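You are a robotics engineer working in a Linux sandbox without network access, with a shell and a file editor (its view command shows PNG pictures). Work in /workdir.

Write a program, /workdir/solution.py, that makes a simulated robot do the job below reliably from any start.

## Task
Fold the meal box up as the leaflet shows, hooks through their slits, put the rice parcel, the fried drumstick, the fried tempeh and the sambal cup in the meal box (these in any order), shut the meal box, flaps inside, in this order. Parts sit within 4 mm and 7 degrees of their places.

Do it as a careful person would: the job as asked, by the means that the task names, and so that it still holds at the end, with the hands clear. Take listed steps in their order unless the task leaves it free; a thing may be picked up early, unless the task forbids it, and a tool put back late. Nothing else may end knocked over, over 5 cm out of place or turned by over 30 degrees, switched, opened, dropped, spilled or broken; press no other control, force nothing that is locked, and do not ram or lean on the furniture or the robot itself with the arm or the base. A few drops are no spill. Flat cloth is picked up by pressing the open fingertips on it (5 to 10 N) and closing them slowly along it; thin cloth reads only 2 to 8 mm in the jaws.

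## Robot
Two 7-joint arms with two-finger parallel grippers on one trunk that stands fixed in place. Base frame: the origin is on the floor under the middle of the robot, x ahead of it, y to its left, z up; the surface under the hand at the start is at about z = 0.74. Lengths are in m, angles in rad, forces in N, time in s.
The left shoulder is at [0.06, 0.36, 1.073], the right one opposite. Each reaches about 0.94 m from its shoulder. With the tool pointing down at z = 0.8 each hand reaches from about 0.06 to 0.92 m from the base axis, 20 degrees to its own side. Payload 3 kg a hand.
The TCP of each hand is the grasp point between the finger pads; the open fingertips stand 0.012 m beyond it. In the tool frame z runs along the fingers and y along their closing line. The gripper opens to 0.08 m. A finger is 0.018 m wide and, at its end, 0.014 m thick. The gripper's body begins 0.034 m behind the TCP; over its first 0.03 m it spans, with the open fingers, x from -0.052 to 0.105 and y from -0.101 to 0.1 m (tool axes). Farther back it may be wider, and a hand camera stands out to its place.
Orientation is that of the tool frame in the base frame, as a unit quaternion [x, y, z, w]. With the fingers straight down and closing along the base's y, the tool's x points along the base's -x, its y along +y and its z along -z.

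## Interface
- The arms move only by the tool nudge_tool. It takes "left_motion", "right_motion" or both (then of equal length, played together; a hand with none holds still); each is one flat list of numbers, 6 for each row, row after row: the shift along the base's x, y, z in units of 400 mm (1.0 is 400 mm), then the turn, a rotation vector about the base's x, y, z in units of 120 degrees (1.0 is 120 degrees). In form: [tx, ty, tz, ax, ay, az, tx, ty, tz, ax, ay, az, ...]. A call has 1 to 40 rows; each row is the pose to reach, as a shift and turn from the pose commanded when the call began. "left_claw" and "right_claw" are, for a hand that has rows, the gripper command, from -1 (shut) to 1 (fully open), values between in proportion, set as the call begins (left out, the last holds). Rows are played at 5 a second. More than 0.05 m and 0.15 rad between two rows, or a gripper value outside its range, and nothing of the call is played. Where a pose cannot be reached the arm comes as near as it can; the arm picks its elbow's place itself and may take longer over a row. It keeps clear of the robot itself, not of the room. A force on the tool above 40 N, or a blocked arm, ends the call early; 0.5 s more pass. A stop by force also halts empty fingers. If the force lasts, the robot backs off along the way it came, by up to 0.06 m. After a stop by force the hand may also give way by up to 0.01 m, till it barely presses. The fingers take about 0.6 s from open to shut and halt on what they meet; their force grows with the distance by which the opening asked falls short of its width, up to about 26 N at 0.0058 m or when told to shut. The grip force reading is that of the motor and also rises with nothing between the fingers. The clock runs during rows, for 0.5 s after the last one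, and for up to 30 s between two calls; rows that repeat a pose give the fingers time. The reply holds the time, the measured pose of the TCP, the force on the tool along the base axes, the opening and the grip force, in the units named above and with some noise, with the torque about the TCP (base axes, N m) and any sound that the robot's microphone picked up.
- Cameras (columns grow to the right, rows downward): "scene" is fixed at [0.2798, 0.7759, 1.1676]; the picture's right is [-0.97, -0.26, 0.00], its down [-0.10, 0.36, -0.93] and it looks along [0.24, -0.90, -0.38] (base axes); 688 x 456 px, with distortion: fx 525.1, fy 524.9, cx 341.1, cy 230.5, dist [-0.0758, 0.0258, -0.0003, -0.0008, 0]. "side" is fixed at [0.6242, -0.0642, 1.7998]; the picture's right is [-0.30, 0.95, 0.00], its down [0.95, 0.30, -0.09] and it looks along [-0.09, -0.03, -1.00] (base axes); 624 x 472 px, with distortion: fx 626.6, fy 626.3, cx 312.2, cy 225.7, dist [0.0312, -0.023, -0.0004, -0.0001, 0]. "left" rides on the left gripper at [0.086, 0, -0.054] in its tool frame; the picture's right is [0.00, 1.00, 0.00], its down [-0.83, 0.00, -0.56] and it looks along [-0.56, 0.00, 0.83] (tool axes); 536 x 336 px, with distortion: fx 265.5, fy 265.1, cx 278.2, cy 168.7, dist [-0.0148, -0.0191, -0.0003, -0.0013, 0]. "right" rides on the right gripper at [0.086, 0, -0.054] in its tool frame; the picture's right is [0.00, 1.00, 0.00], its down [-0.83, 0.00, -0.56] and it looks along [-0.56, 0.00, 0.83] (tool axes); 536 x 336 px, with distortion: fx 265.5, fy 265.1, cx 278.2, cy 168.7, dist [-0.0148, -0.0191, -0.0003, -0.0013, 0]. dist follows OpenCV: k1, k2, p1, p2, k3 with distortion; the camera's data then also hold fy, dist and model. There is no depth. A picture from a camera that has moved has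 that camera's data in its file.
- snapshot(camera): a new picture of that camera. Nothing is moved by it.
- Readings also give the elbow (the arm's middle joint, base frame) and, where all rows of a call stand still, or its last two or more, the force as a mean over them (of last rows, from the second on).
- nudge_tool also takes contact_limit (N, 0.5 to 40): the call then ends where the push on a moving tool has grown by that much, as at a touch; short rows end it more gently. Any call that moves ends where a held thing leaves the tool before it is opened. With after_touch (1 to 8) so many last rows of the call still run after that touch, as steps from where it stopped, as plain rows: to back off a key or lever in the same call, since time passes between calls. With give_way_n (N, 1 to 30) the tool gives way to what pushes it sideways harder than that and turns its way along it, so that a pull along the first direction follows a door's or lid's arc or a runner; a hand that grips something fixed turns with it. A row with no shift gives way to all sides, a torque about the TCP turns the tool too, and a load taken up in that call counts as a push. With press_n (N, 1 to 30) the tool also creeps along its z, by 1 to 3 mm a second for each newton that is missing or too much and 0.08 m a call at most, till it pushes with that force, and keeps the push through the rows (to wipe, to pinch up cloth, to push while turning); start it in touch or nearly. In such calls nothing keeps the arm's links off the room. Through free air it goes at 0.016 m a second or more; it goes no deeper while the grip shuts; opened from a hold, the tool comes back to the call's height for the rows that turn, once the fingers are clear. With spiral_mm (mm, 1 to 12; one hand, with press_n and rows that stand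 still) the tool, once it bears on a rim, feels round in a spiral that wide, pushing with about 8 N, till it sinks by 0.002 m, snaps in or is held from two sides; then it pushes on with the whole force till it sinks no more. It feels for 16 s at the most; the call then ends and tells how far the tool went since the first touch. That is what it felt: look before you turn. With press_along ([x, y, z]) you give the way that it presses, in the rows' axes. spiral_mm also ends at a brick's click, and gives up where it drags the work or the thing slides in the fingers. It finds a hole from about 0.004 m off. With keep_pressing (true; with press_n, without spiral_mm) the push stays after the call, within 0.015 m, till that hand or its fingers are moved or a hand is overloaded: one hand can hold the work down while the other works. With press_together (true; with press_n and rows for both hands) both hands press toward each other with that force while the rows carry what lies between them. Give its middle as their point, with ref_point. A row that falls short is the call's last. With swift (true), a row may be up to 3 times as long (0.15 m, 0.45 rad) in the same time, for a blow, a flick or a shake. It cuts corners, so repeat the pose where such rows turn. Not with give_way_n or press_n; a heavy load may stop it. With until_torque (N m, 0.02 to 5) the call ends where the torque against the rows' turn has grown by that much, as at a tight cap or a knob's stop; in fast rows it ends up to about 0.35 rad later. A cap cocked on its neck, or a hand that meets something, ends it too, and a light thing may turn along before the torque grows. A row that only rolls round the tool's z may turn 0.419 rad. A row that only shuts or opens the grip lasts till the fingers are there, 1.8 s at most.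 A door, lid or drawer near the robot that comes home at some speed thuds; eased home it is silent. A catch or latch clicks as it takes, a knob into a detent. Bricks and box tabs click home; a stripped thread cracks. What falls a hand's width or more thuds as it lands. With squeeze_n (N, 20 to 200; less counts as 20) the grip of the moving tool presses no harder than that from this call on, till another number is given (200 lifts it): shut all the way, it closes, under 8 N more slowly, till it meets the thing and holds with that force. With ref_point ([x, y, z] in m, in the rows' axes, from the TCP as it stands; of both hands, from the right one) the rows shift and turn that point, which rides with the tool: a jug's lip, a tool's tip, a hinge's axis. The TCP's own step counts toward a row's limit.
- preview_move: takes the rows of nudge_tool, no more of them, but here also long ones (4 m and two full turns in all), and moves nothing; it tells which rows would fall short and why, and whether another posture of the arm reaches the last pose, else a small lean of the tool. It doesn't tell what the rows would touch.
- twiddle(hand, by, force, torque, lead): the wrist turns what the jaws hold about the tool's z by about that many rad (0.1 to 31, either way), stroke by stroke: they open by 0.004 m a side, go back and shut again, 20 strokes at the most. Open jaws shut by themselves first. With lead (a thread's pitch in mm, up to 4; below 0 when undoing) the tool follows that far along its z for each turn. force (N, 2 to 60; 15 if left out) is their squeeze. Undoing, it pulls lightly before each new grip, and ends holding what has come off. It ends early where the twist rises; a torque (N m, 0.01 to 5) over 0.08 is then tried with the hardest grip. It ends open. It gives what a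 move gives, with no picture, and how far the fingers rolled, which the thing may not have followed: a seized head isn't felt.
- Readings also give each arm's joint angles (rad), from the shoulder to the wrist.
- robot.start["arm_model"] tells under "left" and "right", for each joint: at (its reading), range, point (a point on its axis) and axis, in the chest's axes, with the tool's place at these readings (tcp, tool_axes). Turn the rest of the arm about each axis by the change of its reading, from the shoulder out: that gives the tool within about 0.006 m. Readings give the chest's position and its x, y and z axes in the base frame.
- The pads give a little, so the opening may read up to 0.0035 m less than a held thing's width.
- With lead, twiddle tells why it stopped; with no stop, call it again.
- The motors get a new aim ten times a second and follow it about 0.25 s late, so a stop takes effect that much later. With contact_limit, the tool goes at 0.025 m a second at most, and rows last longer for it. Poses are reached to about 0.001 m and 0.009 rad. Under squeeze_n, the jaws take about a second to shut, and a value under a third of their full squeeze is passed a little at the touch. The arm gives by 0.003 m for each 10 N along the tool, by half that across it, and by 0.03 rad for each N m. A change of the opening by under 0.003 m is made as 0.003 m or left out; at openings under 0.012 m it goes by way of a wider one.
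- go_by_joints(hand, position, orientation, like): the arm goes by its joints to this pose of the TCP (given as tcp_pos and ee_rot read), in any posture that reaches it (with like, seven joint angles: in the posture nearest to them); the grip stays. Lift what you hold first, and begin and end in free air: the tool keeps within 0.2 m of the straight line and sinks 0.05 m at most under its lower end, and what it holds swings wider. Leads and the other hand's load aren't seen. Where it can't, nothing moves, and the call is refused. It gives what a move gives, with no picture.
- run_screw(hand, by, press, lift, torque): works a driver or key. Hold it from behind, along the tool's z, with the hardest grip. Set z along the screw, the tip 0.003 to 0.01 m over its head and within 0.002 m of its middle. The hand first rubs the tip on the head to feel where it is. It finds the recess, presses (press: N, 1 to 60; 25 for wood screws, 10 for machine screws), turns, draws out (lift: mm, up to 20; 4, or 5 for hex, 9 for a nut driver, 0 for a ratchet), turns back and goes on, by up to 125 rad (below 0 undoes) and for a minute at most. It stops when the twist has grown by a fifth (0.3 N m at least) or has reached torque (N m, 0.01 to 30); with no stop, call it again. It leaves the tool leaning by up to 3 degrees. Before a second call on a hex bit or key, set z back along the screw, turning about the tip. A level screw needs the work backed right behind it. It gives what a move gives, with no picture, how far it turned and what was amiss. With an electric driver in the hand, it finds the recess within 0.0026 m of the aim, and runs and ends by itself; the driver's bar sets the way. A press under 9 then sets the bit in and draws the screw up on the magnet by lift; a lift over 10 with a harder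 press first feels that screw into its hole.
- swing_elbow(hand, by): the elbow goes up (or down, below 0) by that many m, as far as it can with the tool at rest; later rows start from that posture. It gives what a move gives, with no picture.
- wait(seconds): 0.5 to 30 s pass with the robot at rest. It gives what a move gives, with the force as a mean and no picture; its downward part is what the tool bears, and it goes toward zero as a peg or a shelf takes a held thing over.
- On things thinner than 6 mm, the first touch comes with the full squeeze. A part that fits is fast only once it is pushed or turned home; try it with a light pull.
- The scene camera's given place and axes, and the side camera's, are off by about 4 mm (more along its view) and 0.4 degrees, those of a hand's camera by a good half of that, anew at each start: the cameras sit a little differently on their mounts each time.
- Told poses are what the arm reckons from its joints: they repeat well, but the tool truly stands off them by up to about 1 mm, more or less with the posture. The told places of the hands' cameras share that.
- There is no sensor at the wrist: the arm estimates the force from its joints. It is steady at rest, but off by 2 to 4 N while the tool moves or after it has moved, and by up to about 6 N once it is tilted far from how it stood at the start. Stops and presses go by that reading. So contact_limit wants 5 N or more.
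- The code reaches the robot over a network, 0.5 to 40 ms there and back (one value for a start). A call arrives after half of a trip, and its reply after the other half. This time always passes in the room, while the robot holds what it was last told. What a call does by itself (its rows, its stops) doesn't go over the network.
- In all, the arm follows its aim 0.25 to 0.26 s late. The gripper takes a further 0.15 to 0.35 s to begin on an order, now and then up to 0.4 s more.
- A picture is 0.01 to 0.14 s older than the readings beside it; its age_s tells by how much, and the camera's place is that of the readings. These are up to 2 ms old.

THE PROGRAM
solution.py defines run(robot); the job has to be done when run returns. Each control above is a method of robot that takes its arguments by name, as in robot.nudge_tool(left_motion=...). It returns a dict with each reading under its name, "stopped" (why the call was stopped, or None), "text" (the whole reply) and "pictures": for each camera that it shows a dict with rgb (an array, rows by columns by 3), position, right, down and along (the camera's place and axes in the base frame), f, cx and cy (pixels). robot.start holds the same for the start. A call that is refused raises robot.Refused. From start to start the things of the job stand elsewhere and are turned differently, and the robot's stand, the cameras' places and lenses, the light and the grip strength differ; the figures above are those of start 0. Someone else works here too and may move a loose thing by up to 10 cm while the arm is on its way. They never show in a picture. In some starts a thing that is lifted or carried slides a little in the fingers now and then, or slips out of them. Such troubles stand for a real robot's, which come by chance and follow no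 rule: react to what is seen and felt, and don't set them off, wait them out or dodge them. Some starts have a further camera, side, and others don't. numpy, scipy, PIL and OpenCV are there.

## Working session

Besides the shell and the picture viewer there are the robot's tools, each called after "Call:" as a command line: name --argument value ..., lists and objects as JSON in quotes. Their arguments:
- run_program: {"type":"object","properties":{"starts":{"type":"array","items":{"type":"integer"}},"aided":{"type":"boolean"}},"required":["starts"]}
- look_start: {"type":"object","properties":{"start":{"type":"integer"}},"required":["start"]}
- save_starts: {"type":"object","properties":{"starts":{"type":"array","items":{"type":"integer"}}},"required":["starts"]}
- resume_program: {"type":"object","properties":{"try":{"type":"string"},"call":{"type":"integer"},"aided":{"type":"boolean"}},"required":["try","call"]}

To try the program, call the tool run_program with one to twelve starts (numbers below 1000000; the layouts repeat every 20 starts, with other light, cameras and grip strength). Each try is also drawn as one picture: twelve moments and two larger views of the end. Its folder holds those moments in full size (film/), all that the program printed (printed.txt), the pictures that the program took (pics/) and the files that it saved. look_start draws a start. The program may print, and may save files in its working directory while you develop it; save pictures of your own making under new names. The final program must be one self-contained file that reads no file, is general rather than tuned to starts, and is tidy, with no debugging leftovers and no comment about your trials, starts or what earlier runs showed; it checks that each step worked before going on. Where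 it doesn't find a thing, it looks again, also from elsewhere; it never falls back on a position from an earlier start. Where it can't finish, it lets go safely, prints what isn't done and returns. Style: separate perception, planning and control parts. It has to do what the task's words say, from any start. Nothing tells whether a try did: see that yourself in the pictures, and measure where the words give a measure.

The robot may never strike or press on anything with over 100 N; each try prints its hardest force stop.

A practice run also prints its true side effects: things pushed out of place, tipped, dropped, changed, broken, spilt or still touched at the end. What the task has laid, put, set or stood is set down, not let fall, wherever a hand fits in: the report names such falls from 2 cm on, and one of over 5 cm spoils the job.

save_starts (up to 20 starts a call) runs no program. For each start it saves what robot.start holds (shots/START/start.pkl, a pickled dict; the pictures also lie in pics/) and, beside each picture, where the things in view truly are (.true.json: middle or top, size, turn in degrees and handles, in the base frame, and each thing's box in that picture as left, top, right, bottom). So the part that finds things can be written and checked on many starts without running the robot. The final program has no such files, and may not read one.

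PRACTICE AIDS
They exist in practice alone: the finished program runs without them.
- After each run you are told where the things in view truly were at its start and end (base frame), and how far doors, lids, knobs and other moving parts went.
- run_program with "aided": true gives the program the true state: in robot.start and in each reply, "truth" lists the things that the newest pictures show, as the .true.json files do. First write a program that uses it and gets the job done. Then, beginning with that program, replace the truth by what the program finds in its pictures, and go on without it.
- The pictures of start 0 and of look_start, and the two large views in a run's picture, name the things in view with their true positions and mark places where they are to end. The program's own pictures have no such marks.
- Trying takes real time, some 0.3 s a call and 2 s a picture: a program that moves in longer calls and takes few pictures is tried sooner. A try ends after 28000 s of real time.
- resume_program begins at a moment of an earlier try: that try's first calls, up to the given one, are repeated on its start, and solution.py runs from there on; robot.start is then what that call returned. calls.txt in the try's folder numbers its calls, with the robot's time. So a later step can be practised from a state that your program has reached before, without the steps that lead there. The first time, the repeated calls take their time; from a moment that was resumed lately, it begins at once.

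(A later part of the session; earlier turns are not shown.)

```bash
cd /workdir && sed -n 1,330p dev/job.py
```

```text
class Bench:
    """The arms and the hands' cameras, and what they have shown of the table and the box."""

    def __init__(self, robot):
        self.robot, self.arms = robot, Arms(robot)
        self.mounts = {hand: Pose() for hand in HANDS}
        self.table = None
        self.box = Box(flat_pose(600, 0, TABLE, 0), dict.fromkeys(PANELS, 0))
        self.doubts = {}
        self.holder = None

    def side_of(self, hand):
        return hand if self.box.frame.yaw > 0 else -hand

    def is_at(self, place, distance, angle):
        offset = place.inverse() @ self.box.frame
        return np.linalg.norm(offset.p) < distance and abs(offset.yaw) < angle

    def believe(self, box):
        self.box, self.arms.frame = box, box.frame

    def expect(self, angles):
        self.believe(self.box.folded(angles))

    def view(self, hand):
        name = HANDS[hand]
        if not self.arms.still:
            self.arms.wait(0.5)
        reply = self.robot.snapshot(camera=name)
        parts = [self.arms.measured(each).apply(part)
                 for each in HANDS for part in hand_blocks(self.arms.gap(each), whole=each != hand)]
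        trace_view(self, hand, reply, parts)  #DEV
        return View(hand, reply["pictures"][name], self.mounts, parts)

    def look(self, *hands, within=np.inf, **search):
        """See where the box is, and settle the doubts about its creases."""
        views, before = [self.view(hand) for hand in hands], self.box.frame
        box = locate_box(views, self.box, self.doubts, **search)
        trace_look(self, views, box, self.doubts)  #DEV
        if not box:
            raise Setback("the box is not to be seen")
        self.believe(box)
        self.doubts = {}
        if not self.is_at(before, within, within):
            raise Setback("the box has moved")
        return views

    def over(self, hand, pose, height=110):
        """Waypoints that take a hand up, across and down to pose."""
        return [self.arms.aim(hand).lifted_to(height), pose.lifted_to(height), pose.at(150)]

    def send_off(self, goals, height, gaps=None):
        if self.holder and self.holder[0] in goals:
            self.holder = None
        self.arms.move({hand: [self.arms.aim(hand).lifted_to(height), goal] for hand, goal in goals.items()}, gaps)
        for hand in goals:
            self.arms.settle(hand)

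    def withdraw(self, *hands):
        """Take hands to where they see the box from their own sides."""
        height = 200 if self.box.angles["wall", BACK] < 20 else 260
        self.send_off({hand: lookout(self.side_of(hand), height) for hand in hands}, height - 90)

    def inspect(self, *hands):
        self.withdraw(*hands)
        self.look(*hands)

    def go_high(self, *hands, vantage=VANTAGES[0]):
        """Take hands to where they overlook the whole table."""
        self.send_off({hand: self.arms.frame.inverse() @ survey_pose(hand, vantage) for hand in hands}, 260)

    def survey(self):
        """Search the whole table for the box, from one vantage after another."""
        for vantage in VANTAGES:
            with suppress(Setback):
                self.go_high(*HANDS, vantage=vantage)
                self.arms.move({hand: [] for hand in HANDS}, dict.fromkeys(HANDS, 80))
                return self.look(*HANDS, reach=320, swing=180)
        raise Setback("the box is nowhere to be seen")

    def let_go(self):
        """Loosen any grip, and draw each hand out along its fingers and up."""
        self.holder = None
        for hand in HANDS:
            with suppress(Setback):
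                self.arms.go(hand, gap=max(20, self.arms.gap(hand) + 6))
                out = self.arms.pose(hand) @ Pose((0, 0, -50), speed=80)
                self.arms.go(hand, out, out.lifted_to(230))


class Task:
    """One thing to be achieved: what it is, what to do for it, and how to tell that it is done."""

    def __init__(self, aim, act, is_done, tries=4):
        self.aim, self.act, self.is_done, self.tries = aim, act, is_done, tries

    def achieve(self, bench):
        shaken = False
        for attempt in range(self.tries + 1):
            try:
                if shaken:
                    doubts = bench.doubts
                    bench.survey()
                    if doubts:
                        bench.doubts = doubts
                        bench.inspect(*HANDS)
                    shaken = False
                if self.is_done():
                    return True
                if attempt < self.tries:
                    trace_task(self, bench, attempt)  #DEV
                    self.act()
            except Setback as setback:
                print(f"Setback in trying to {self.aim}: {setback}")
                log('SETBACK', setback)  #DEV
                bench.let_go()
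                shaken = True
        return False


class Stage:
    """A part of the job."""

    def __init__(self, bench):
        self.bench, self.arms = bench, bench.arms

    def angle(self, name):
        return self.bench.box.angles[name]

    def folding(self, aim, name, least, act, *arguments):
        return Task(aim, partial(act, *arguments), lambda: self.angle(name) > least)


class Folder(Stage):
    """Folds the flat blank up into an open box."""

    def __init__(self, bench):
        super().__init__(bench)
        self.place = None
        self.calibrated = False
        self.rise = dict.fromkeys(HANDS, 0.5)

    def tasks(self):
        yield Task("find the blank and the table's edge", self.find_blank, lambda: self.place)
        yield Task("slide the blank to the table's edge", self.slide, lambda: self.bench.is_at(self.place, 9, 4), 9)
        yield Task("calibrate the cameras", self.calibrate, lambda: self.calibrated)
        for hand, word in HANDS.items():
            yield self.folding(f"fold up the {word} wall", ("side", hand), 86, self.fold_side, hand)
        for hand, word in reversed(HANDS.items()):
            for end, which in ENDS.items():
                yield self.folding(f"fold the {which} {word} hook", ("hook", hand, end), 65, self.fold_hook, hand, end)
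            yield self.folding(f"crease the {word} wing", ("wing", hand), 20, self.crease_wing, hand)
            yield self.folding(f"bend the back {word} tab", ("tab", hand, BACK), 45, self.bend_back_tab, hand)
        for end, which in ENDS.items():
            for hand, word in HANDS.items():
                yield self.folding(f"hook in the {which} {word} corner", ("tab", hand, end), 75, self.lock, hand, end)
        yield Task("turn the box round", partial(turn_box, self.bench), partial(is_turned, self.bench))

    def find_blank(self):
        table = Table(self.bench.survey())
        if table.edge:
            self.bench.table, self.place = table, folding_place(table)
            log('goal', table.edge, self.place.p)  #DEV

    def slide(self):
        """Press on the blank with the open fingers and take it along, slowly, lest it chatter."""
        hand, press, path = plan_slide(self.bench.table, self.bench.box, self.place)
        if len(path) < 2:
            raise Setback("the blank is out of reach")
        self.arms.go(hand, press.shifted(z=150), gap=80)
        self.bench.look(hand, within=15)
        self.arms.go(hand, press.shifted(z=14).at(150), press.at(12))
        self.arms.go(hand, *[(self.arms.frame.inverse() @ place @ press).at(11) for place in path[1:]])
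        self.bench.believe(Box(path[-1], self.bench.box.angles))
        self.bench.go_high(hand)
        self.bench.look(*HANDS)

    def calibrate(self):
        """Find how the cameras truly sit on the hands, from how the blank appears in them."""
        views = []
        for hand in HANDS:
            for pose in calibration_poses(hand):
                self.arms.go(hand, pose)
                views += self.bench.look(hand, within=15)
            self.bench.send_off({hand: lookout(hand, out=300)}, 200)
        for _ in range(2):
            self.bench.believe(fit_box(views, self.bench.box, mounts=self.bench.mounts))
        trace_look(self.bench, views, self.bench.box, None)  #DEV
        self.calibrated = agreement(views, self.bench.box) > 0.5

    def hold(self, hand, y):
        """Pin the blank to the table with the open fingers of one hand."""
        if not self.bench.is_at(self.place, 30, 12):
            self.bench.go_high(*HANDS)
            self.slide()
        if self.bench.holder == (hand, y):
            return
        self.bench.withdraw(-hand)
        pose = holding_pose(hand, y)
        way = self.bench.over(hand, pose.shifted(z=13.5), 25 if self.bench.holder else 110)
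        self.arms.go(hand, *way, pose.at(12), gap=80)
        self.bench.holder = (hand, y)
        self.bench.look(-hand, within=10)

    def feel_card(self, hand, crease):
        """Touch the card near its edge, to learn how much higher the table is than the arm reckons."""
        out = crease.length - 5
        self.arms.go(hand, *self.bench.over(hand, crease.edge(out, 5), 40), crease.edge(out, 0).at(8), gap=0)
        self.rise[hand] = self.arms.pose(hand).p[2] - crease.edge(out, CARD).p[2]
        self.arms.go(hand, crease.edge(out, 3.5).at(30), crease.edge(out + 9, 3.5).at(50))

    def catch_edge(self, hand, crease):
        """Press the fingers against a panel's cut edge; returns how far from the crease they met it."""
        start, end = crease.length + 4, crease.length - 4
        up = aim = self.rise[hand] + 0.4
        for _ in range(4):
            self.arms.go(hand, crease.edge(start, up + 2).at(100), crease.edge(start, up).at(5),
                         crease.edge(start - 3, aim).at(8), crease.edge(end, aim).at(8))
            offset = self.arms.pose(hand).p - crease.edge(0, up).p
            met = offset @ crease.frame.R[:, 0]
            st(self.arms, f'caught up {up:.1f} aim {aim:.1f} du {met - crease.length:.1f}', hand)  #DEV
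            if offset[2] < 0.45 and met > end + 1:
                return met
            aim -= np.clip(offset[2], 0.2, 0.8)
        raise Setback("the fingers do not catch the edge of the card")

    def prise(self, hand, crease, angle):
        """Lift a flat panel by friction on its cut edge."""
        radius, up = self.catch_edge(hand, crease) - 3.5, self.rise[hand] + 0.4
        self.arms.go(hand, *[crease.edge(radius * cos(a), radius * sin(a) + up).at(25) for a in steps(0, angle, 7)[1:]])
        st(self.arms, 'prised', hand)  #DEV

    def loosen_wall(self, hand, crease):
        """Bend a wall up so that it springs back to where a finger fits under it."""
        self.feel_card(hand, crease)
        self.prise(hand, crease, 42)
        if np.linalg.norm(self.arms.pose(hand).p - self.arms.aim(hand).p) < 1.8:
            raise Setback("the wall slipped off the fingers")
        self.arms.go(hand, crease.edge(64, 36).at(100))

    def fold_side(self, hand):
        """Fold a side wall almost flat onto the floor, so that it springs back to upright."""
        name = "side", hand
        crease = Crease(name, 0)
        self.hold(-hand, 40)
        self.bench.doubts = {name: (0, 120)}
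        if self.angle(name) < 12:
            self.loosen_wall(hand, crease)
        else:
            self.arms.go(hand, crease.edge(64, 36), gap=0)
        onward = [crease.on_face(46, a).at(100) for a in (105, 120, 135, 150, 160, 164, 167, 168)]
        self.arms.go(hand, *crease.sweep(90), *onward)
        st(self.arms, 'top', hand)  #DEV
        self.arms.wait(0.8)
        self.arms.go(hand, *[crease.on_face(46, a).at(100) for a in (150, 130, 110, 90, 75)], crease.edge(14, 75))
        self.bench.expect({name: 91})
        self.bench.inspect(hand)

    def fold_hook(self, hand, end):
        """Roll a hook right over onto its tab, so that it springs back to square."""
        name = "hook", hand, end
        crease = Crease(name, 76 * end, 18)
        self.hold(-hand, 0)
        self.bench.doubts = {name: (0, 110)}
        if self.angle(name) < 25:
            self.feel_card(hand, crease)
            shift = self.catch_edge(hand, crease) - crease.length
        else:
            self.arms.go(hand, *self.bench.over(hand, crease.edge(16, 4), 40), gap=0)
            shift = 0
        rise = self.rise[hand]
        way = [crease.edge(8 * cos(a) + shift, 8 * sin(a) + rise).at(10) for a in (15, 30, 45, 60)]
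        way += [crease.edge(8 * cos(a) + shift, 8 * sin(a) + rise + 1, 18 * (180 - a) / 120).at(12)
                for a in (75, 90, 105, 120, 135, 150, 160, 168, 176)]
        self.arms.go(hand, *way)
        st(self.arms, 'hook', hand)  #DEV
        self.arms.go(hand, crease.edge(-6, 25, 0).at(60))
        self.bench.expect({name: 89})
        self.bench.inspect(hand)

    def crease_wing(self, hand):
        """Start the fold of a wing of the lid, which hangs over the table's edge."""
        name = "wing", hand
        crease = Crease(name, 185, 15)
        self.hold(-hand, 56)
        self.bench.doubts = {name: (0, 60)}
        self.arms.go(hand, *self.bench.over(hand, crease.edge(34, -8), 90), gap=0)
        self.arms.go(hand, *[crease.edge(19 * cos(a) + 2.3, 19 * sin(a) - 8).at(12) for a in steps(0, 72, 8)])
        st(self.arms, 'top', hand)  #DEV
        self.arms.go(hand, crease.edge(32, 11).at(60))
        self.bench.expect({name: 34})
        self.bench.inspect(hand)

    def bend_back_tab(self, hand):
        name = "tab", hand, BACK
        crease = Crease(name, 88)
        self.hold(-hand, 56)
        self.bench.doubts = {name: (0, 75)}
        self.arms.go(hand, *self.bench.over(hand, crease.edge(45, 5), 40), gap=0)
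        if self.angle(name) < 12:
            self.prise(hand, crease, 84)
        else:
            self.arms.go(hand, *crease.sweep(84))
        self.arms.go(hand, *[crease.on_face(30, a).at(60) for a in (100, 112, 120, 125)])
        st(self.arms, 'tab', hand)  #DEV
        self.arms.go(hand, *[crease.on_face(30, a) for a in (110, 90, 70, 55)], crease.edge(42, 42).at(100))
        self.bench.expect({name: 62})
        self.bench.inspect(hand)

    def lock(self, hand, end):
        """Bring a corner's tab round the side wall till its hook clicks through the slit."""
        first = self.angle(("tab", -hand, end)) < 75
        if end == FRONT:
            self.lock_front_corner(hand, first)
        elif first:
            self.lock_tipped_corner(hand)
        else:
            self.lock_upright_corner(hand, end)

    def press_home(self, hand, end, approach, pose_at):
        """Push a tab deeper, a millimetre at a time, till its hook clicks."""
        self.arms.clicks = 0
        self.arms.go(hand, *approach)
        for deeper in range(1, 6):
            st(self.arms, f'deeper {deeper - 1}', hand, -hand)  #DEV
            if self.arms.clicks:
                break
            self.arms.go(hand, pose_at(deeper).at(20))
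        if self.arms.clicks:
```

```bash
cd /workdir && sed -n 330,660p dev/job.py; cat dev/dbg.py dev/mk.py dev/fake.py; cat dev/S
```

```text
        if self.arms.clicks:
            self.bench.expect({("wall", end): 90, ("tab", hand, end): 89})
            self.bench.doubts["tab", hand, end] = 35, 90

    def lock_front_corner(self, hand, first):
        self.hold(-hand, 56)
        self.bench.doubts = {("wall", FRONT): (0, 95), ("tab", hand, FRONT): (0, 90)}
        slack = -0.7 if first else 3
        if first:
            self.arms.go(hand, Pose((120 * hand, -110, 130), hand_axes(90)))
            if self.angle(("wall", FRONT)) < 12:
                self.loosen_wall(hand, Crease(("wall", FRONT), 40 * hand, 0, 1))
            crease = Crease(("wall", FRONT), 87.3 * hand, -10, 1)
            self.arms.go(hand, crease.edge(62, 36).at(60), *crease.sweep(88), gap=60)
        else:
            self.bench.doubts["tab", -hand, FRONT] = 35, 90
            self.arms.go(hand, *self.bench.over(hand, corner_pose(hand, 0, slack).shifted(y=-12)), gap=60)
        approach = [corner_pose(hand, a, slack).at(40) for a in (0, 15, 30, 45, 60, 70, 78, 84, 90)]
        self.press_home(hand, FRONT, approach, partial(corner_pose, hand, 90, slack))
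        self.arms.go(hand, corner_pose(hand, 90, slack).shifted(15 * hand, -15).at(50))
        self.bench.inspect(*HANDS)

    def lock_tipped_corner(self, hand):
        """Roll the box onto its back wall with the other hand, and press the tab home while it lies so."""
        grip = tipping_pose(-hand, 0)
        self.bench.withdraw(*HANDS)
        self.bench.doubts = {("wall", BACK): (0, 95), ("tab", hand, BACK): (35, 90), "lid": (-5, 5)}
        self.arms.go(-hand, grip.lifted_to(130), grip.shifted(z=35), grip.at(50), gap=30)
        self.arms.pinch(-hand)
        self.arms.go(-hand, *[tipping_pose(-hand, a).at(100) for a in steps(0, 91.5, 6)])
        st(self.arms, 'tipped', -hand)  #DEV
        try:
            self.arms.go(hand, *self.bench.over(hand, tipped_tab_pose(hand, -35)), gap=80)
            self.press_home(hand, BACK, [tipped_tab_pose(hand, 0).at(30)], partial(tipped_tab_pose, hand))
        finally:
            self.arms.go(hand, self.arms.aim(hand).shifted(35 * hand).at(100), lookout(hand))
            self.arms.go(-hand, *[tipping_pose(-hand, a).at(100) for a in steps(90, 0, 6)])
        self.arms.go(-hand, gap=20)
        self.arms.go(-hand, grip.shifted(y=-15, z=30).at(100), grip.shifted(-80 * hand, -15, 60), lookout(-hand))
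        self.bench.inspect(*HANDS)

    def lock_upright_corner(self, hand, end):
        """Press a tab home while the other hand holds the box by its front wall."""
        grip = Pose((-45 * hand, -58, 54), hand_axes(outward(-hand), 12))
        way = [lookout(-hand), grip.shifted(-110 * hand, -15, 70), grip.shifted(0, -15, 50), grip.shifted(z=25).at(150)]
        self.bench.withdraw(*HANDS)
        self.arms.go(-hand, *way, grip.at(100), gap=30)
        self.arms.pinch(-hand)
        self.bench.look(hand, within=15)
        self.bench.doubts = {("tab", side, each): (35, 90) for side in HANDS for each in ENDS}
        self.arms.go(hand, *self.bench.over(hand, upright_tab_pose(hand, end, -35)), gap=20)
        self.press_home(hand, end, [upright_tab_pose(hand, end, 0).at(30)], partial(upright_tab_pose, hand, end))
        self.arms.go(hand, upright_tab_pose(hand, end, -40).at(100), lookout(hand))
        self.arms.go(-hand, gap=20)
        self.arms.go(-hand, *reversed(way))
        self.bench.inspect(*HANDS)


def is_turned(bench):
    return bench.is_at(packing_place(bench.table, bench.box.frame), 35, 10)


def turn_box(bench):
    """Take the box by a side wall and set it with its lid away, so that the forearms need not pass over that."""
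    arms, frame = bench.arms, bench.box.frame
    goal = packing_place(bench.table, frame)
    hand = LEFT if frame.p[1] > 0 else RIGHT
    swing = wrap(goal.yaw - frame.yaw - 90 * hand) + 90 * hand
    grip = Pose((87.5 * bench.side_of(hand), -18, 59), hand_axes(-90))
    bench.go_high(-hand)
    arms.go(hand, grip.shifted(80 * bench.side_of(hand), -15, 100), grip.shifted(z=30), grip.at(80), gap=20)
    arms.pinch(hand)
    shift = frame.inverse().apply(goal.p)
    way = [flat_pose(*shift[:2] * t, 2, swing * t) @ grip for t in steps(0, 1, 8 / max(abs(swing), 40))]
    arms.go(hand, *way, way[-1].shifted(z=-2))
    bench.believe(Box(goal, bench.box.angles))
    arms.go(hand, gap=20)
    arms.go(hand, grip.shifted(z=30).at(100), grip.shifted(0, -20, 60), Pose((-200 * hand, -40, 160), grip.R))
    bench.inspect(*HANDS)


class Packer(Stage):
    """Puts the foods in the open box."""

    def __init__(self, bench):
        super().__init__(bench)
        self.packed = {}

    def tasks(self):
        for food in SPOTS:
            yield Task(f"put the {food.name} in the box", partial(self.pack, food), partial(self.packed.get, food), 5)

    def pack(self, food):
        if not is_turned(self.bench):
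            turn_box(self.bench)
        hand, grip = self.approach(food)
        asked = self.grasp(hand, food, grip)
        try:
            self.put_in(hand, food, asked)
        except Setback as setback:
            print(f"Setback in carrying the {food.name}: {setback}")
            log('SETBACK', setback)  #DEV
            if self.holds(hand, asked) and food not in self.packed:
                return self.put_back(hand, food, grip)
        self.take_stock(hand, food)

    def search(self, food):
        """Look over the table for a food, from one vantage after another."""
        around_box = (MAP_X[:, None] > self.bench.table.edge) & ~cells_near(self.bench.box.frame.p, 100)
        for vantage in VANTAGES:
            self.bench.go_high(*HANDS, vantage=vantage)
            ratings = {}
            for view in self.bench.look(*HANDS):
                ratings |= FoodFinder(view, food).find(around_box & cells_near((60, 360 * view.hand), 800))
            if ratings:
                return best_rated(ratings)
        raise Setback(f"the {food.name} is nowhere to be seen")

    def approach(self, food):
        """Come down over a food, looking again on the way; returns the hand and its grip in the base frame."""
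        pose = self.search(food)
        hand = LEFT if pose.p[1] > self.bench.box.frame.p[1] else RIGHT
        self.bench.send_off({-hand: lookout(self.bench.side_of(-hand), out=200)}, 260)
        grip, height, travel = plan_grip(hand, food, pose), 150, 230
        for _ in range(6):
            hover = self.arms.frame.inverse() @ grip.shifted(z=height)
            self.arms.go(hand, *self.bench.over(hand, hover, travel), gap=80)
            self.arms.settle(hand)
            pose = best_rated(FoodFinder(self.bench.view(hand), food).find(cells_near(pose.p, 140)))
            if not pose:
                break
            before, grip = grip, plan_grip(hand, food, pose)
            still = np.linalg.norm(grip.p - before.p) < height / 10
            if still and height < 100:
                return hand, grip
            height, travel = (60, 0) if still else (150, 150)
        raise Setback(f"the {food.name} is not where it was seen")

    def holds(self, hand, asked):
        return self.arms.gap(hand) > asked + 0.6

    def grasp(self, hand, food, grip):
        """Close gently on a food; returns the opening that was asked for, which the food keeps the fingers from."""
        grip = self.arms.frame.inverse() @ grip
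        self.arms.go(hand, grip.shifted(z=50), grip.shifted(z=26).at(100), gap=food.width + 22)
        self.arms.go(hand, grip.at(25), contact_limit=7)
        if self.arms.pose(hand).p[2] > grip.p[2] + 3:
            raise Setback("the fingers have come down on something")
        for asked in food.width - vec(4.5, 7.5, 10.5):
            self.arms.go(hand, gap=asked)
            log('grasp', asked, self.arms.gap(hand), self.arms.read(hand, 'grasp_force'))  #DEV
            if self.holds(hand, asked + 0.6):
                return asked
        raise Setback(f"the fingers have missed the {food.name}")

    def put_in(self, hand, food, asked):
        held = food_grip(food).inverse()
        spot = plan_spot(food, held, self.packed)
        ahead = spot.shifted(y=-18, z=78)
        beside = ahead.shifted(230 * self.bench.side_of(hand) - ahead.p[0])
        self.arms.go(hand, self.arms.aim(hand).shifted(z=40).at(100), beside, ahead, carrying=True)
        self.bench.look(-hand, within=20)
        log('spot', spot.p, round(spot.yaw + 90), 'held', ferr(food, self.arms.measured(hand) @ held))  #DEV
        self.arms.go(hand, ahead, spot.shifted(z=66).at(80), carrying=True)
        self.arms.go(hand, spot.at(25), contact_limit=7, carrying=True)
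        st(self.arms, f'down {self.arms.pose(hand).p[2] - spot.p[2]:.1f} gap {self.arms.gap(hand):.1f}', hand)  #DEV
        if not self.holds(hand, asked):
            raise Setback("it has slipped out")
        if self.arms.pose(hand).p[2] > spot.p[2] + 14:
            raise Setback("something is in its way")
        self.arms.go(hand, gap=food.width + 5)
        self.packed[food] = spot @ held
        self.arms.go(hand, spot.shifted(z=60).at(80))
        if food in SHOVES:
            self.shove(hand, food)

    def over_lid(self, hand, pose):
        return [self.arms.aim(hand).shifted(y=-15).lifted_to(240), pose.lifted_to(240), pose.at(150)]

    def put_back(self, hand, food, grip):
        grip = self.arms.frame.inverse() @ grip
        self.arms.go(hand, *self.over_lid(hand, grip.shifted(z=15)))
        self.arms.go(hand, grip.at(25), contact_limit=7)
        self.arms.go(hand, gap=food.width + 15)

    def shove(self, hand, food):
        """Push a food toward the side wall with the shut fingers."""
        first, last, y = SHOVES[food]
        start, end = (Pose((x, y, 17 + TIP), hand_axes(-90, 10 * (y > 0))) for x in (first, last))
        self.arms.go(hand, start.shifted(z=57), gap=0)
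        self.arms.go(hand, start.shifted(z=20).at(80))
        self.arms.go(hand, start.at(25), end.at(20), contact_limit=7)
        st(self.arms, 'shoved', hand)  #DEV
        reached, sense = self.arms.aim(hand), np.sign(last - first)
        self.packed[food] = self.packed[food].shifted(sense * max(abs(reached.p[0] - first) - 4, 0))
        self.arms.go(hand, reached.shifted(-3 * sense), reached.shifted(-3 * sense, 0, 57).at(80))

    def take_stock(self, hand, newest):
        """Look into the box from above, to see what lies where."""
        pose = Pose((0, 10, 185), hand_axes(-90, -12))
        self.arms.go(hand, *self.over_lid(hand, pose), gap=80)
        view, _ = self.bench.look(hand, -hand)
        frame = self.bench.box.frame
        cells = frame.inverse().apply(np.stack(np.broadcast_arrays(MAP_X[:, None], MAP_Y, TABLE), axis=-1))
        inside = (np.abs(cells[..., 0]) < 76) & (np.abs(cells[..., 1]) < 46)
        for food in {**self.packed, newest: None}:
            if food in self.packed:
                allowed = inside & cells_near(frame.apply(self.packed[food].p), 20)
            else:
                allowed = inside & ~np.any([cells_near(frame.apply(each.p), 35) for each in self.packed.values()], axis=0)
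            seen = best_rated(FoodFinder(view, food).find(allowed))
            if seen:
                self.packed[food] = frame.inverse() @ seen
        trace_stock(self)  #DEV


class Closer(Stage):
    """Shuts the lid with its three flaps inside."""

    def tasks(self):
        yield self.folding("crease the tuck flap", "tuck", 22, self.crease_tuck_flap)
        yield self.folding("bend the lid forward", "lid", 25, self.bend_lid)
        yield Task("shut the lid with its flaps inside", self.shut, self.is_shut, 1)

    def lid(self):
        """How far the lid leans forward of upright."""
        return self.angle(("wall", BACK)) + self.angle("lid") - 90

    def is_shut(self):
        return self.lid() > 85 and all(self.angle(name) > 70 for name in ("tuck", ("wing", LEFT), ("wing", RIGHT)))

    def crease_tuck_flap(self):
        """Pinch the flap and roll it forward, with the farther hand, whose wrist has more room for that."""
        if not is_turned(self.bench):
            turn_box(self.bench)
        self.bench.doubts = {"lid": (-10, 20)}
        self.bench.inspect(*HANDS)
        hand = RIGHT if self.bench.box.frame.p[1] > 20 else LEFT
        way = [tuck_grip_pose(-hand, self.lid(), a) for a in steps(self.angle("tuck"), 90, 8)]
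        self.bench.doubts = {"lid": (-10, 30), "tuck": (0, 60)}
        self.arms.go(hand, way[0].shifted(z=50), way[0].at(100), gap=30)
        self.arms.pinch(hand)
        self.arms.go(hand, *way)
        st(self.arms, 'rolled', hand)  #DEV
        self.arms.go(hand, *[tuck_grip_pose(-hand, self.lid(), a) for a in steps(82, 40, 8)])
        self.arms.go(hand, gap=30)
        self.arms.go(hand, self.arms.aim(hand) @ Pose((0, 0, -45)), lookout(-hand))
        self.bench.expect({"tuck": 35})
        self.bench.inspect(*HANDS)

    def bend_lid(self):
        """Push the lid well forward, so that it springs back to where both hands can take its wings."""
        way = [lid_push_pose(-LEFT, lid, 106).at(70) for lid in steps(-6, 66, 7)]
        self.bench.withdraw(*HANDS)
        self.bench.doubts = {"lid": (0, 50), "tuck": (15, 60)}
        self.arms.go(LEFT, way[0].shifted(z=65), *way, gap=0)
        st(self.arms, 'lid bent', LEFT)  #DEV
        self.arms.go(LEFT, *[pose.at(150) for pose in way[:3:-1]], way[4].shifted(z=65), lookout(-LEFT))
        self.bench.expect({"lid": 32})
        self.bench.inspect(*HANDS)

    def shut(self):
        self.bench.withdraw(*HANDS)
        flaps = dict.fromkeys(("tuck", ("wing", LEFT), ("wing", RIGHT)), 90)
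        self.bench.doubts = {"lid": (20, 95), **dict.fromkeys(flaps, (0, 90))}
        self.lower_wings(self.lid())
        self.tuck_in(RIGHT)
        self.bench.expect({"lid": 90, **flaps})
        self.bench.inspect(*HANDS)

    def lower_wings(self, lid):
        """Squeeze both wings in, and swing the lid down till they are between the side walls."""
        def both(*stages, speed, gap=None):
            self.arms.move({hand: [wing_pose(-hand, *stage).at(speed) for stage in stages] for hand in HANDS},
                           None if gap is None else dict.fromkeys(HANDS, gap))
            st(self.arms, f'wings {self.arms.gap(1):.1f} {self.arms.gap(-1):.1f}', 1, -1)  #DEV
        both((lid, -45, 4, 24), speed=FAST, gap=0)
        both((lid, -25, 4, 24), speed=30, gap=24)
        both((lid, -16, 4, 24), (lid, -11, 10, 24), (lid, -4, 13, 24), (lid, 1, 13, 24), (lid, 5.5, 15, 24), speed=20)
        both(*[(lid + max(38 - lid, 0) * t, 5.5, 15 - 2.6 * t, 24 + 26 * t) for t in steps(0, 1, 0.25)], speed=50)
        both(*[(angle, 5.5, 12.4, 50) for angle in steps(44, 61, 6)], speed=40)

    def leave_wing(self, hand):
        self.arms.go(hand, self.arms.aim(hand).shifted(-55 * hand).at(60))

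    def tuck_in(self, hand):
        """Take the lid over from the wings with one hand, and steer its flap in while the other backs the box."""
        def steer(*stages, speed=30):
            self.arms.go(hand, *[tucking_pose(-hand, *stage).at(speed) for stage in stages])
            st(self.arms, f'tuck {stages[-1]}', hand)  #DEV
        start, behind = tucking_pose(-hand, 60, -86, 105), backing_pose(hand, 12)
        round_box = [behind.shifted(190 * hand, 0, 130), behind.shifted(150 * hand, 0, 40)]
        self.arms.go(-hand, *[wing_pose(hand, 61, 5.5 - 2 * t, 12.4 + 4.4 * t, 50, 30 * t) for t in steps(0, 1, 0.25)])
        self.leave_wing(hand)
        self.arms.go(hand, *self.bench.over(hand, start.shifted(z=12), 165), start.at(30), gap=74)
        st(self.arms, 'on lid', hand)  #DEV
        self.leave_wing(-hand)
        steer((68, -92, 87))
        self.arms.go(-hand, *round_box, behind, backing_pose(hand, 0).at(30), gap=0)
        steer((68, -74, 87), (68, -71, 80))
        steer((68, -64.5, 72.5), (68, -56, 67), (68, -49, 65))
        steer((73, -50.5, 63), (77, -53, 62), (79, -55, 62))
        steer((80, -64, 62))
        self.arms.go(-hand, behind.at(60), *reversed(round_box))
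        steer((85, -64, 62), (88, -64, 62))
        steer((90, -64, 61), (91.5, -64, 60), speed=10)


def run(robot):
    bench = Bench(robot)
    tasks = [task for stage in (Folder, Packer, Closer) for task in stage(bench).tasks()]
    tasks = trace_start(bench, tasks)  #DEV
    while tasks and tasks[0].achieve(bench):
        tasks.pop(0)
    if tasks:
        bench.let_go()
        print("Not done:", "; ".join(task.aim for task in tasks))
    else:
        print("The meal box is folded, filled and shut.")
    trace_end(bench)  #DEV
np.set_printoptions(precision=1, suppress=True, linewidth=200)
LOG=open('log.txt','w')
def log(*a):
    print(*a,file=LOG); LOG.flush()
SH={'meal box':'box','left wall':'LW','right wall':'RW','front wall':'FW','back wall':'BW','lid':'LID','tuck flap':'TF','left lid wing':'LWG','right lid wing':'RWG'}
for a in('front','back'):
    for b in('left','right'):
        SH[f'{a} {b} corner tab']=(a[0]+b[0]).upper()+'T'; SH[f'{a} {b} hook']=(a[0]+b[0]).upper()+'H'
def truth(r): return {SH.get(t['name'].replace('meal box ',''),t['name']):t for t in r.get('truth',[])}
SEEN={}
JL=open('joints.txt','w')
def pz(P): return (P.p.tolist(),P.R.tolist())
def trace_text(A):
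    TR.update(truth(A.reading))
    print(A.reading['time'],*[A.reading[n+k] for n in HANDS.values() for k in('_joint angles','_elbow')],file=JL); JL.flush()
    for l in A.reading['text'].split('\n'):
        if (not l.startswith(('time','left','right','chest')) or ':' not in l or ' hand ' in l) and 'stops so far' not in l: log('   !!',l[:150])
def st(A,tag,*hs):
    T=truth(A.reading); b=T.get('box')
    new={k:T[k]['now'] for k in sorted(T) if abs(T[k].get('now',0)-SEEN.get(k,0))>0.7}
    log(tag,A.reading['time'],*[f"{HANDS[h][0]}{A.pose(h).p-A.aim(h).p} F{(A.read(h,'contact_force')@A.frame.R).round()}" for h in hs],
        f"| {A.frame.inverse().apply(1000*vec(*b['centre'])).round()} {wrap(b['yaw']-A.frame.yaw):.0f} t{b['tilt']}" if b else '',' '.join(f"{k}={v:g}" for k,v in new.items()))
    SEEN.update(new)
def js(A): log([(A.reading[n+'_joint angles'],A.reading[n+'_elbow']) for n in HANDS.values()])
LR={1:'R',-1:'L'}; FB={-1:'F',1:'B'}
TN={'lid':'LID','tuck':'TF'}
for s_ in(1,-1):
    TN['side',s_]=LR[s_]+'W'; TN['wing',s_]=LR[s_]+'WG'; TN['wall',s_]=FB[s_]+'W'
    for e_ in(1,-1): TN['tab',s_,e_]=FB[e_]+LR[s_]+'T'; TN['hook',s_,e_]=FB[e_]+LR[s_]+'H'
LOOKS=open('looks.txt','w'); VIEWS=[]; TR={}
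def trace_edge(s): log('edge',[(int(MAP_X[i]),round(float(s[i]),2)) for i in np.flatnonzero((s>.3)&(s==ndimage.maximum_filter1d(s,9)))])
def trace_view(J,hand,reply,parts):
    TR.update(truth(J.arms.reading)); TR.update(truth(reply)); p=reply['pictures'][HANDS[hand]]
    VIEWS.append(dict(hand=hand,t=J.arms.reading['time'],pos=list(map(float,p['position'])),arms={h:(pz(J.arms.measured(h)),J.arms.gap(h)) for h in HANDS}))
def true_frame():
    b=TR['box']; yaw=b['yaw']
    ax=[heading(TR[k]['axis'])-o for k,o in(('LW',90),('RW',-90),('FW',180),('BW',0),('LID',0)) if k in TR]
    ax=[a for a in ax if abs(wrap(a-yaw))<1]
    if ax: yaw+=wrap(ax[0]-yaw)*0.8
    return flat_pose(b['centre'][0]*1000,b['centre'][1]*1000,740,yaw)
def bz(b): return b and (b.frame.p.tolist(),float(b.frame.yaw),{k:float(v) for k,v in b.angles.items()})
def trace_look(J,views,box,scans):
    rec=dict(views=VIEWS[-len(views):],prior=bz(J.box),box=bz(box),scans=scans,mounts={h:pz(m) for h,m in J.mounts.items()})
    s=f"LOOK{len(VIEWS)} {VIEWS[-1]['t']} {''.join(HANDS[v.hand][0] for v in views)}"
    if box: s+=f" {box.frame.p[:2]} {box.frame.yaw:.1f} a{agreement(views,box):.2f}"
    if 'box' in TR:
        F=true_frame(); rec['true']=bz(Box(F,{k:TR.get(n,{}).get('now',0) for k,n in TN.items()}))
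        if box:
            s+=f" err{F.inverse().apply(box.frame.p)[:2]} {wrap(box.frame.yaw-F.yaw):.1f} "
            s+=' '.join(f"{n}={box.angles[k]:.0f}/{TR[n]['now']:.0f}" for k,n in TN.items() if n in TR and (k in(scans or()) or abs(box.angles[k]-TR[n]['now'])>max(3,300/PANELS[k].length)))
    elif box: s+=' '+' '.join(f"{TN[k]}={box.angles[k]:.0f}" for k in scans or())
    log(s); print(repr(rec),file=LOOKS); LOOKS.flush()
def true_food(food):
    t=TR.get(food.name)
    return t and flat_pose(*(1000*vec(*t['centre'][:2])),1000*t['foot_top_z'][0],t['yaw']+90*(food is TEMPEH)+180*(food is DRUMSTICK))
def ferr(food,p):
    T=true_food(food); return f"err{T.inverse().apply(p.p)} {wrap(p.yaw-T.yaw,food.period):.0f}" if T else f"{p.p} {p.yaw:.0f}"
def trace_food(F,poses):
    P=sorted(poses,key=lambda p:-F.merit(p)-.2*F.on_tray(p))
    log(f'  food{len(VIEWS)}',F.food.name[-6:],*([ferr(F.food,P[0])] if P else []),*[f"{F.merit(p):.2f}{'t'*F.on_tray(p)}" for p in P[:2]])
def trace_held(P,F,hand,nominal,seen):
    log('  held nominal',ferr(F.food,nominal),f'{F.merit(nominal):.2f} seen',ferr(F.food,seen),f'{F.merit(seen):.2f} tilt',TR.get(F.food.name,{}).get('tilt'),f'gap {P.arms.gap(hand):.1f}')
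def trace_stock(P):
    log('  stock',*[f"{f.name[-6:]} {p.p[:2].round()} {p.yaw:.0f} {ferr(f,P.bench.box.frame@p) if TR else ''} t{TR.get(f.name,{}).get('tilt')};" for f,p in P.packed.items()])
TASKS=open('tasks.txt','w'); ALL=[]
def stages():
    S=[getattr(getattr(t.act,'func',t.act),'__self__',None) for t in ALL]
    return [s for s in S if isinstance(s,Folder)][0],[s for s in S if isinstance(s,Packer)][0]
def trace_task(task,B,attempt):
    A=B.arms; F,P=stages(); log(f"== {ALL.index(task)} {task.aim} {'RETRY '*(attempt>0 and ALL.index(task)!=1)}{A.reading['time']}")
    print(repr(dict(n=ALL.index(task),t=A.reading['time'],cmd={h:pz(p) for h,p in A.commanded.items()},box=bz(B.box),mounts={h:pz(m) for h,m in B.mounts.items()},holder=B.holder,
        edge=B.table and int(B.table.edge),place=F.place and pz(F.place),rise={h:float(r) for h,r in F.rise.items()},packed={f.name:pz(p) for f,p in P.packed.items()})),file=TASKS); TASKS.flush()
RESUME=None; LAST=99
def trace_start(B,tasks):
    ALL.extend(tasks)
    if not RESUME: return tasks[:LAST]
    R=RESUME; F,P=stages(); mk=lambda t:Pose(t[0],np.array(t[1])); b=R['box']
    B.arms.commanded={h:mk(t) for h,t in R['cmd'].items()}; B.believe(Box(flat_pose(*b[0],b[1]),b[2])); B.mounts.update({h:mk(m) for h,m in R['mounts'].items()}); B.holder=R['holder']
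    B.table=Table.__new__(Table); B.table.edge=R['edge']; B.table.room=np.full((400,800),99.); F.place=mk(R['place']); F.rise=R['rise']
    P.packed.update({f:mk(R['packed'][f.name]) for f in SPOTS if f.name in R['packed']})
    return tasks[R['n']:LAST]
def trace_end(B):
    for c in('scene','side'):
        with suppress(B.robot.Refused): TR.update(truth(B.robot.snapshot(camera=c)))
    log('END',B.arms.reading['time'],' '.join(f"{n}={TR[n]['now']:g}" for n in TN.values() if n in TR))
#!/usr/bin/env python3
"""mk.py files... : concatenates into solution.py, adds which_start(robot) for experiments"""
import sys,glob,json,re
F={}
for f in glob.glob('/workdir/shots/*/pics/000_scene.json'):
    F[int(f.split('/')[-3])]=json.load(open(f))['position']
src=''.join(open('/workdir/dev/'+f).read()+'\n' for f in 'geo.py see.py plan.py ctl.py job.py dbg.py'.split()+[a for a in sys.argv[1:] if a.endswith('.py')])
for f in sys.argv[1:]:
    if '=' in f: src+=f+'\n'
    if '@' in f:   # run@task : restores the state at the task's first attempt, prints the call to resume at
        r,n=f.split('@'); d=glob.glob(f'/workdir/runs/{r}*')[0] if '_' not in r else '/workdir/runs/'+r
        S=[s for s in map(eval,open(d+'/tasks.txt')) if s['n']==int(n)][0]; src+=f'\nRESUME={S!r}\n'
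        print('resume',d,[l for l in open(d+'/calls.txt') if l[0].isdigit() and 'snapshot' not in l and float(l.split()[1])<=S['t']+.06][-1])
if 'which_start' in src:
    src+=f"\n_FP={F}\ndef which_start(robot):\n    p=robot.start['pictures']['scene']['position']\n    return min(_FP,key=lambda k:np.linalg.norm(p-_FP[k]))\n"
compile(src,'solution.py','exec')
open('/workdir/solution.py','w').write(src)
import symtable,builtins
top=symtable.symtable(src,'solution.py','exec'); known={s.get_name() for s in top.get_symbols() if s.is_assigned() or s.is_imported() or s.is_namespace()}|set(dir(builtins))
def walk(t):
    for s in t.get_symbols():
        if s.is_global() and s.is_referenced() and s.get_name() not in known: print('UNDEFINED',s.get_name(),'in',t.get_name())
    for c in t.get_children(): walk(c)
walk(top)
"""dry run of solution.py with an ideal robot (no physics)"""
import pickle,sys,json,numpy as np,os,importlib.util
from scipy.spatial.transform import Rotation as Rot
class Fake:
    class Refused(Exception): pass
    def __init__(s,k):
        s.start=pickle.load(open(f'/workdir/shots/{k}/start.pkl','rb')); s.s=dict(s.start); s.n=0;s.pics=0
        s.s['truth']=json.load(open(f'/workdir/shots/{k}/pics/000_scene.true.json'))['things']; s.s['text']='time: 0'
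    def wait(s,seconds): s.s['time']+=seconds; return dict(s.s)
    def go_by_joints(s,**a): return dict(s.s)
    def snapshot(s,camera): s.pics+=1; return dict(pictures={camera:s.s['pictures'][camera]},truth=s.s['truth'],text='')
    def nudge_tool(s,**a):
        s.n+=1
        for h in('left','right'):
            if h+'_motion' not in a: continue
            r=np.reshape(a[h+'_motion'],(-1,6)); assert len(r)<=40
            P=np.vstack([np.zeros(3),r[:,:3]*.4]); R=Rot.from_rotvec(np.vstack([np.zeros(3),r[:,3:]*np.radians(120)]))
            assert np.linalg.norm(np.diff(P,axis=0),axis=1).max()<=.05 and (R[1:]*R[:-1].inv()).magnitude().max()<=.15
            s.s[h+'_tcp_pos']=list(s.s[h+'_tcp_pos']+P[-1]); s.s[h+'_ee_rot']=list((R[-1]*Rot.from_quat(s.s[h+'_ee_rot'])).as_quat())
            if h+'_claw' in a: s.s[h+'_finger_gap']=.04*(a[h+'_claw']+1)
        s.s['time']=round(s.s['time']+len(r)/5+.5,1); return dict(s.s)
if __name__=='__main__':
    os.chdir('/workdir/tmp'); sys.path.insert(0,'/workdir'); import solution
    f=Fake(int(sys.argv[1])); S=solution; real=S.locate_box
    S.locate_box=lambda views,box,*a,**k: real(views,box,*a,**k) if f.pics<=2 else box
    S.fit_box=lambda views,box,*a,_f=S.fit_box,**k: [_f(views,box,*a,**k),box][f.pics>2]
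    S.agreement=lambda v,b,_f=S.agreement: _f(v,b) if f.pics<=2 else 1
    S.Folder.catch_edge=lambda s,h,c: c.length; S.Folder.loosen_wall=lambda s,h,c:(s.feel_card(h,c),s.prise(h,c,42))
    FF=S.FoodFinder; FF.find=lambda s,allowed,_f=FF.find: (_f(s,allowed),{S.true_food(s.food):1} if allowed.sum()>9000 else {})[1]; S.Packer.holds=lambda *a:True
    f.s['text']='time: 0\nheard: click'; solution.run(f); print('calls',f.n,'pics',f.pics,'time',f.s['time'])
#!/usr/bin/env python3
"""S [n] : short summary of the last n runs"""
import sys,glob,re,os,time
print(time.strftime('%H:%M'))
for d in sorted(glob.glob('/workdir/runs/*'))[-int((sys.argv+[1])[1]):]:
    print('#',d.split('/')[-1]); task=''; worst=[]; amin=(9,0)
    if not os.path.exists(d+'/log.txt'): continue
    for l in open(d+'/log.txt'):
        l=l.rstrip()
        if l.startswith('=='): task=l.split()[1]
        if re.search('RETRY|SETBACK|SHORT|^END|^goal|!! (?!heard: click|stopped)|refused',l): print('  ',task,l[:130])
        m=re.match(r'LOOK(\d+).* a(-?[\d.]+)( err\[(.*?)\] (\S+))?',l)
        if m and int(task)>2:
            amin=min(amin,(float(m[2]),m[1]))
            if m[3]: worst.append((max(*[abs(float(x)) for x in m[4].split()],1.5*abs(float(m[5]))),m[1]))
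    print('   worst',[(round(a,1),b) for a,b in sorted(worst)[:-5:-1]],'amin',amin)
```

```bash
cd /workdir && cat dev/x8.py dev/x9.py; ls runs | tail -12; cat runs/050*/log.txt | cut -c1-220 | head -60; cat dev/sub.py; cat dev/L
```

```text
def setup(robot):
    B = Bench(robot); S=[s(B) for s in (Folder, Packer, Closer)]
    trace_start(B, [t for s in S for t in s.tasks()]); return B,B.arms,*S
def run(robot):
    B,A,F,P,C=setup(robot)
    def tabs(tag,h):
        log('##',tag); A.go(h,*P.over_lid(h,lookout(B.side_of(h))),gap=80)
        B.doubts={("tab", s, e): (35, 90) for s in HANDS for e in ENDS}; B.look(*HANDS)
    h,g=P.approach(RICE); a=P.grasp(h,RICE,g); sh=SHOVES.pop(RICE); P.put_in(h,RICE,a); SHOVES[RICE]=sh
    start=Pose((-18,12,33),hand_axes(-90,8))
    A.go(h,start.shifted(z=57),gap=0); A.go(h,start.at(50),start.shifted(26).at(20)); A.go(h,start.shifted(22),start.shifted(22,0,57).at(80))
    tabs('shove',h); log(ferr(RICE,B.box.frame))
    h,g=P.approach(CUP); a=P.grasp(h,CUP,g); SPOTS[CUP]=(-25,-5); P.put_in(h,CUP,a)
    cup=P.packed[CUP]; at=lambda y:Pose((cup.p[0],y,33),hand_axes(-90,5))
    A.go(h,at(-42).shifted(z=55),gap=14); A.go(h,at(-42).at(50))
    for y in (-30,-20,-10,0,9): A.go(h,at(y).at(15)); log(y,ferr(CUP,B.box.frame),TR['sambal cup'].get('tilt'))
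    A.go(h,at(0),at(0).shifted(z=55).at(80))
    tabs('cup',h)
    h=LEFT
    for y in (-17,):
      at=lambda x:Pose((x,y,30),hand_axes(-90,0)@turn('x',0))
      at=lambda x:Pose((x,y,30),hand_axes(-90-35,0))
      A.go(h,*P.over_lid(h,at(-52)),gap=0)
      for x in range(-60,-70,-1): A.go(h,at(x).at(10)); st(A,f'x{x}',h)
      A.go(h,at(-52))
      tabs('hook',h)
    # the top of a side wall pushed outward
    h=RIGHT; at=lambda x:Pose((x,0,62),hand_axes(-90,0))
    A.go(h,*P.over_lid(h,at(60)),gap=0)
    for x in range(68,78,1): A.go(h,at(x).at(10)); st(A,f'x{x}',h)
    A.go(h,at(60)); tabs('wall',h)
def run(robot):
    B = Bench(robot); A=B.arms; F=Folder(B); F.find_blank()
    for depth in (4.5,3):
        hand, press, path = plan_slide(B.table, B.box, F.place)
        press=press.shifted(z=7-depth)
        A.go(hand, press.shifted(z=150), gap=80); B.look(hand)
        A.go(hand, press.shifted(z=12).at(150)); st(A,'hover',hand)
        A.go(hand, press.at(12)); st(A,f'press {depth} {A.measured(hand).p}',hand)
        try:
            for place in path[1:8]:
                A.go(hand,(A.frame.inverse() @ place @ press).at(11)); st(A,f'{place.yaw-path[0].yaw:.0f}',hand)
        except Setback: pass
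        B.survey()
044_start0
045_start12
045_start2
045_start4
045_start9
046_start2
047_start11
047_start2
047_start9
048_start2
049_start2
050_start11
LOOK2 5.5 lr [ 546.  -190.6] -41.0 a0.90 err[ 1.8 -0.5] 0.3 
edge [(320, 0.67), (340, 1.0), (342, 1.0)]
goal 342 [ 467. -130.  740.]
LOOK3 13.8 r [ 544.8 -189.5] -41.3 a0.84 err[ 0.2 -0.5] -0.0 
hover 15.4 r[-0.4  0.8  0.1] F[-2.  1. -1.] | [-0.  1.  1.] 0 t0 
press 4.5 [ 622.4 -256.8  753.5] 16.9 r[0.7 0.7 6. ] F[-5. -4. 12.] | [-0.  1.  1.] 0 t0 
0 29.7 r[2.8 2.6 6.2] F[ 3.  4. 11.] | [-100.  -72.    1.] 0 t0 
8 32.0 r[-0.6  0.9  6. ] F[-6. -3. 15.] | [-86. -79.   1.] 8 t0 
15 33.4 r[-1.   1.6  6.2] F[-5. -1. 14.] | [-77. -89.   1.] 15 t0 
   !! stopped in row 5 (right hand): the force on the tool passed its limit at 40 N (the readings are from after the stop); the commanded pose is now the me
LOOK5 39.3 lr [ 431.8 -209.7] -23.8 a0.88 err[ 2.3 -0.8] 0.0 
LOOK6 47.5 r [ 430.3 -208.8] -23.9 a0.88 err[ 0.6 -0.6] -0.1 
hover 49.1 r[ 0.3  0.2 -0.6] F[-0.  1. -1.] | [-1.  1.  1.] -0 t0 
press 3 [ 524.4 -249.8  753.7] 50.6 r[0.6 0.6 4.7] F[-4. -2. 11.] | [0. 1. 1.] -0 t0 
-0 51.3 r[-0.5  1.   4.5] F[-5. -1. 12.] | [1. 1. 1.] -0 t0 
8 53.5 r[ 1.4 -0.4  4.7] F[-4. -4. 10.] | [7. 2. 1.] 7 t0 
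15 55.8 r[1.9 0.  4.9] F[-0. -3. 11.] | [5. 7. 1.] 15 t0 
23 57.3 r[ 1.7 -0.6  4.6] F[-2. -5. 10.] | [12.  3.  1.] 22 t0 
30 59.2 r[1.7 0.7 4.6] F[ 2. -2. 11.] | [7. 2. 1.] 30 t0 
38 61.9 r[ 2.1 -0.6  4.6] F[ 3. -4. 10.] | [ 8. 12.  1.] 37 t0 
46 65.0 r[ 2.4 -0.1  4.8] F[ 2. -2. 10.] | [ 7. 28.  1.] 44 t0 
LOOK8 69.8 lr [ 448.9 -186.9] 20.6 a0.87 err[ 1.5 -1.5] 0.3 
def sub(f,a,b):
    f='/workdir/dev/'+f; s=open(f).read(); assert a in s,(f,a); open(f,'w').write(s.replace(a,b))
#!/bin/bash
date; for d in $(ls -d /workdir/runs/* | tail -${1:-1}); do echo == $d; cat $d/log.txt; done
```

```bash
cd /workdir && sed -n '/== 13 /,/== 18 /p' runs/047_start2/log.txt | cut -c1-200
```

```text
== 13 hook in the front left corner 306.1
caught up 0.4 aim 0.4 du -1.1 315.0 l[ 0.6 -2.9  1.2] F[-0. -7. -0.] | [-0. -0.  1.] 1 t0 FRH=88.9
caught up 0.4 aim -0.4 du -1.4 317.3 l[ 0.3 -2.6  0.3] F[-2. -7. -0.] | [-0. -0.  1.] 1 t0 
prised 320.3 l[ 0.6 -2.   1. ] F[-1. -5.  1.] | [-0. -0.  1.] 1 t0 FW=42.7
   !! heard: click
deeper 0 327.1 l[ 0.3 -0.3 -0.4] F[ 2. -2. -1.] r[ 0.7 -1.5  8.3] F[-4.  3. 19.] | [-0. -0.  1.] 1 t0 FRT=88.1 FW=90.2
LOOK34 333.7 lr [565.2   1.2] 91.7 a0.74 err[0.2 0.8] -0.1 FRT=86/88 FW=90/90
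== 14 hook in the front right corner 333.7
LOOK35 340.2 r [566.1   0.5] 91.7 a0.64 err[-0.5 -0.1] -0.0 
   !! heard: click
deeper 0 347.1 r[-1.4  0.1 -0.2] F[-3. -0. -2.] l[-0.7 -1.   8.7] F[ 2.  3. 22.] | [-0.  0.  1.] 0 t0 BRT=61 FLT=88.1
LOOK37 353.8 lr [565.8   1.2] 91.8 a0.75 err[0.2 0.2] -0.0 FRT=87/88 FW=90/90 FLT=85/88
== 15 hook in the back left corner 353.8
pinched 1.30 361.8 r[-0.5  0.3 -0.2] F[-4.  1. -2.] | [ 1. -0.  1.] 0 t0 LW=90.5
tipped 365.7 r[-0.3  0.2  1.3] F[-3. -1.  0.] | [ 2. 60. 60.] 0 t91 BW=90.5
   !! heard: click
deeper 0 369.4 l[ 1.  -0.7 -1. ] F[ 0. -0. -1.] r[-0.5  0.6  1.2] F[-3. -0.  4.] | [ 1. 60. 60.] 0 t91 BRT=88.8
LOOK39 383.1 lr [564.5   2.9] 92.3 a0.61 err[ 0.9 -0.5] 0.1 LID=2/0 BW=89/90 BRT=87/89
== 16 hook in the back right corner 383.1
pinched 0.90 388.9 l[ 0.4 -0.3 -0.3] F[-2. -1.  0.] | [-1. -0.  1.] -0 t0 
LOOK40 389.9 r [566.3   2.6] 91.9 a0.56 err[ 0.6 -1.3] -0.3 
   !! heard: click
deeper 0 393.9 r[-0.6 -0.1 -0.6] F[-5. -1. -0.] l[ 1.1 -0.4 -0.4] F[ 1.  1. -2.] | [0. 1. 1.] 0 t0 BLT=89.1
LOOK42 401.4 lr [565.    2.1] 92.5 a0.65 err[0.1 0. ] 0.2 BRT=86/89 FRT=86/88 BLT=87/89 FLT=87/88
== 17 turn the box round 401.4
pinched 1.10 410.5 l[-0.4 -0.1 -0.4] F[ 1. -2.  0.] | [-1.  0.  2.] 1 t0 
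LOOK44 424.1 lr [541.4   1.5] -89.8 a0.67 err[ 0.5 -1.6] 0.2 
== 18 put the rice parcel in the box 424.1
```

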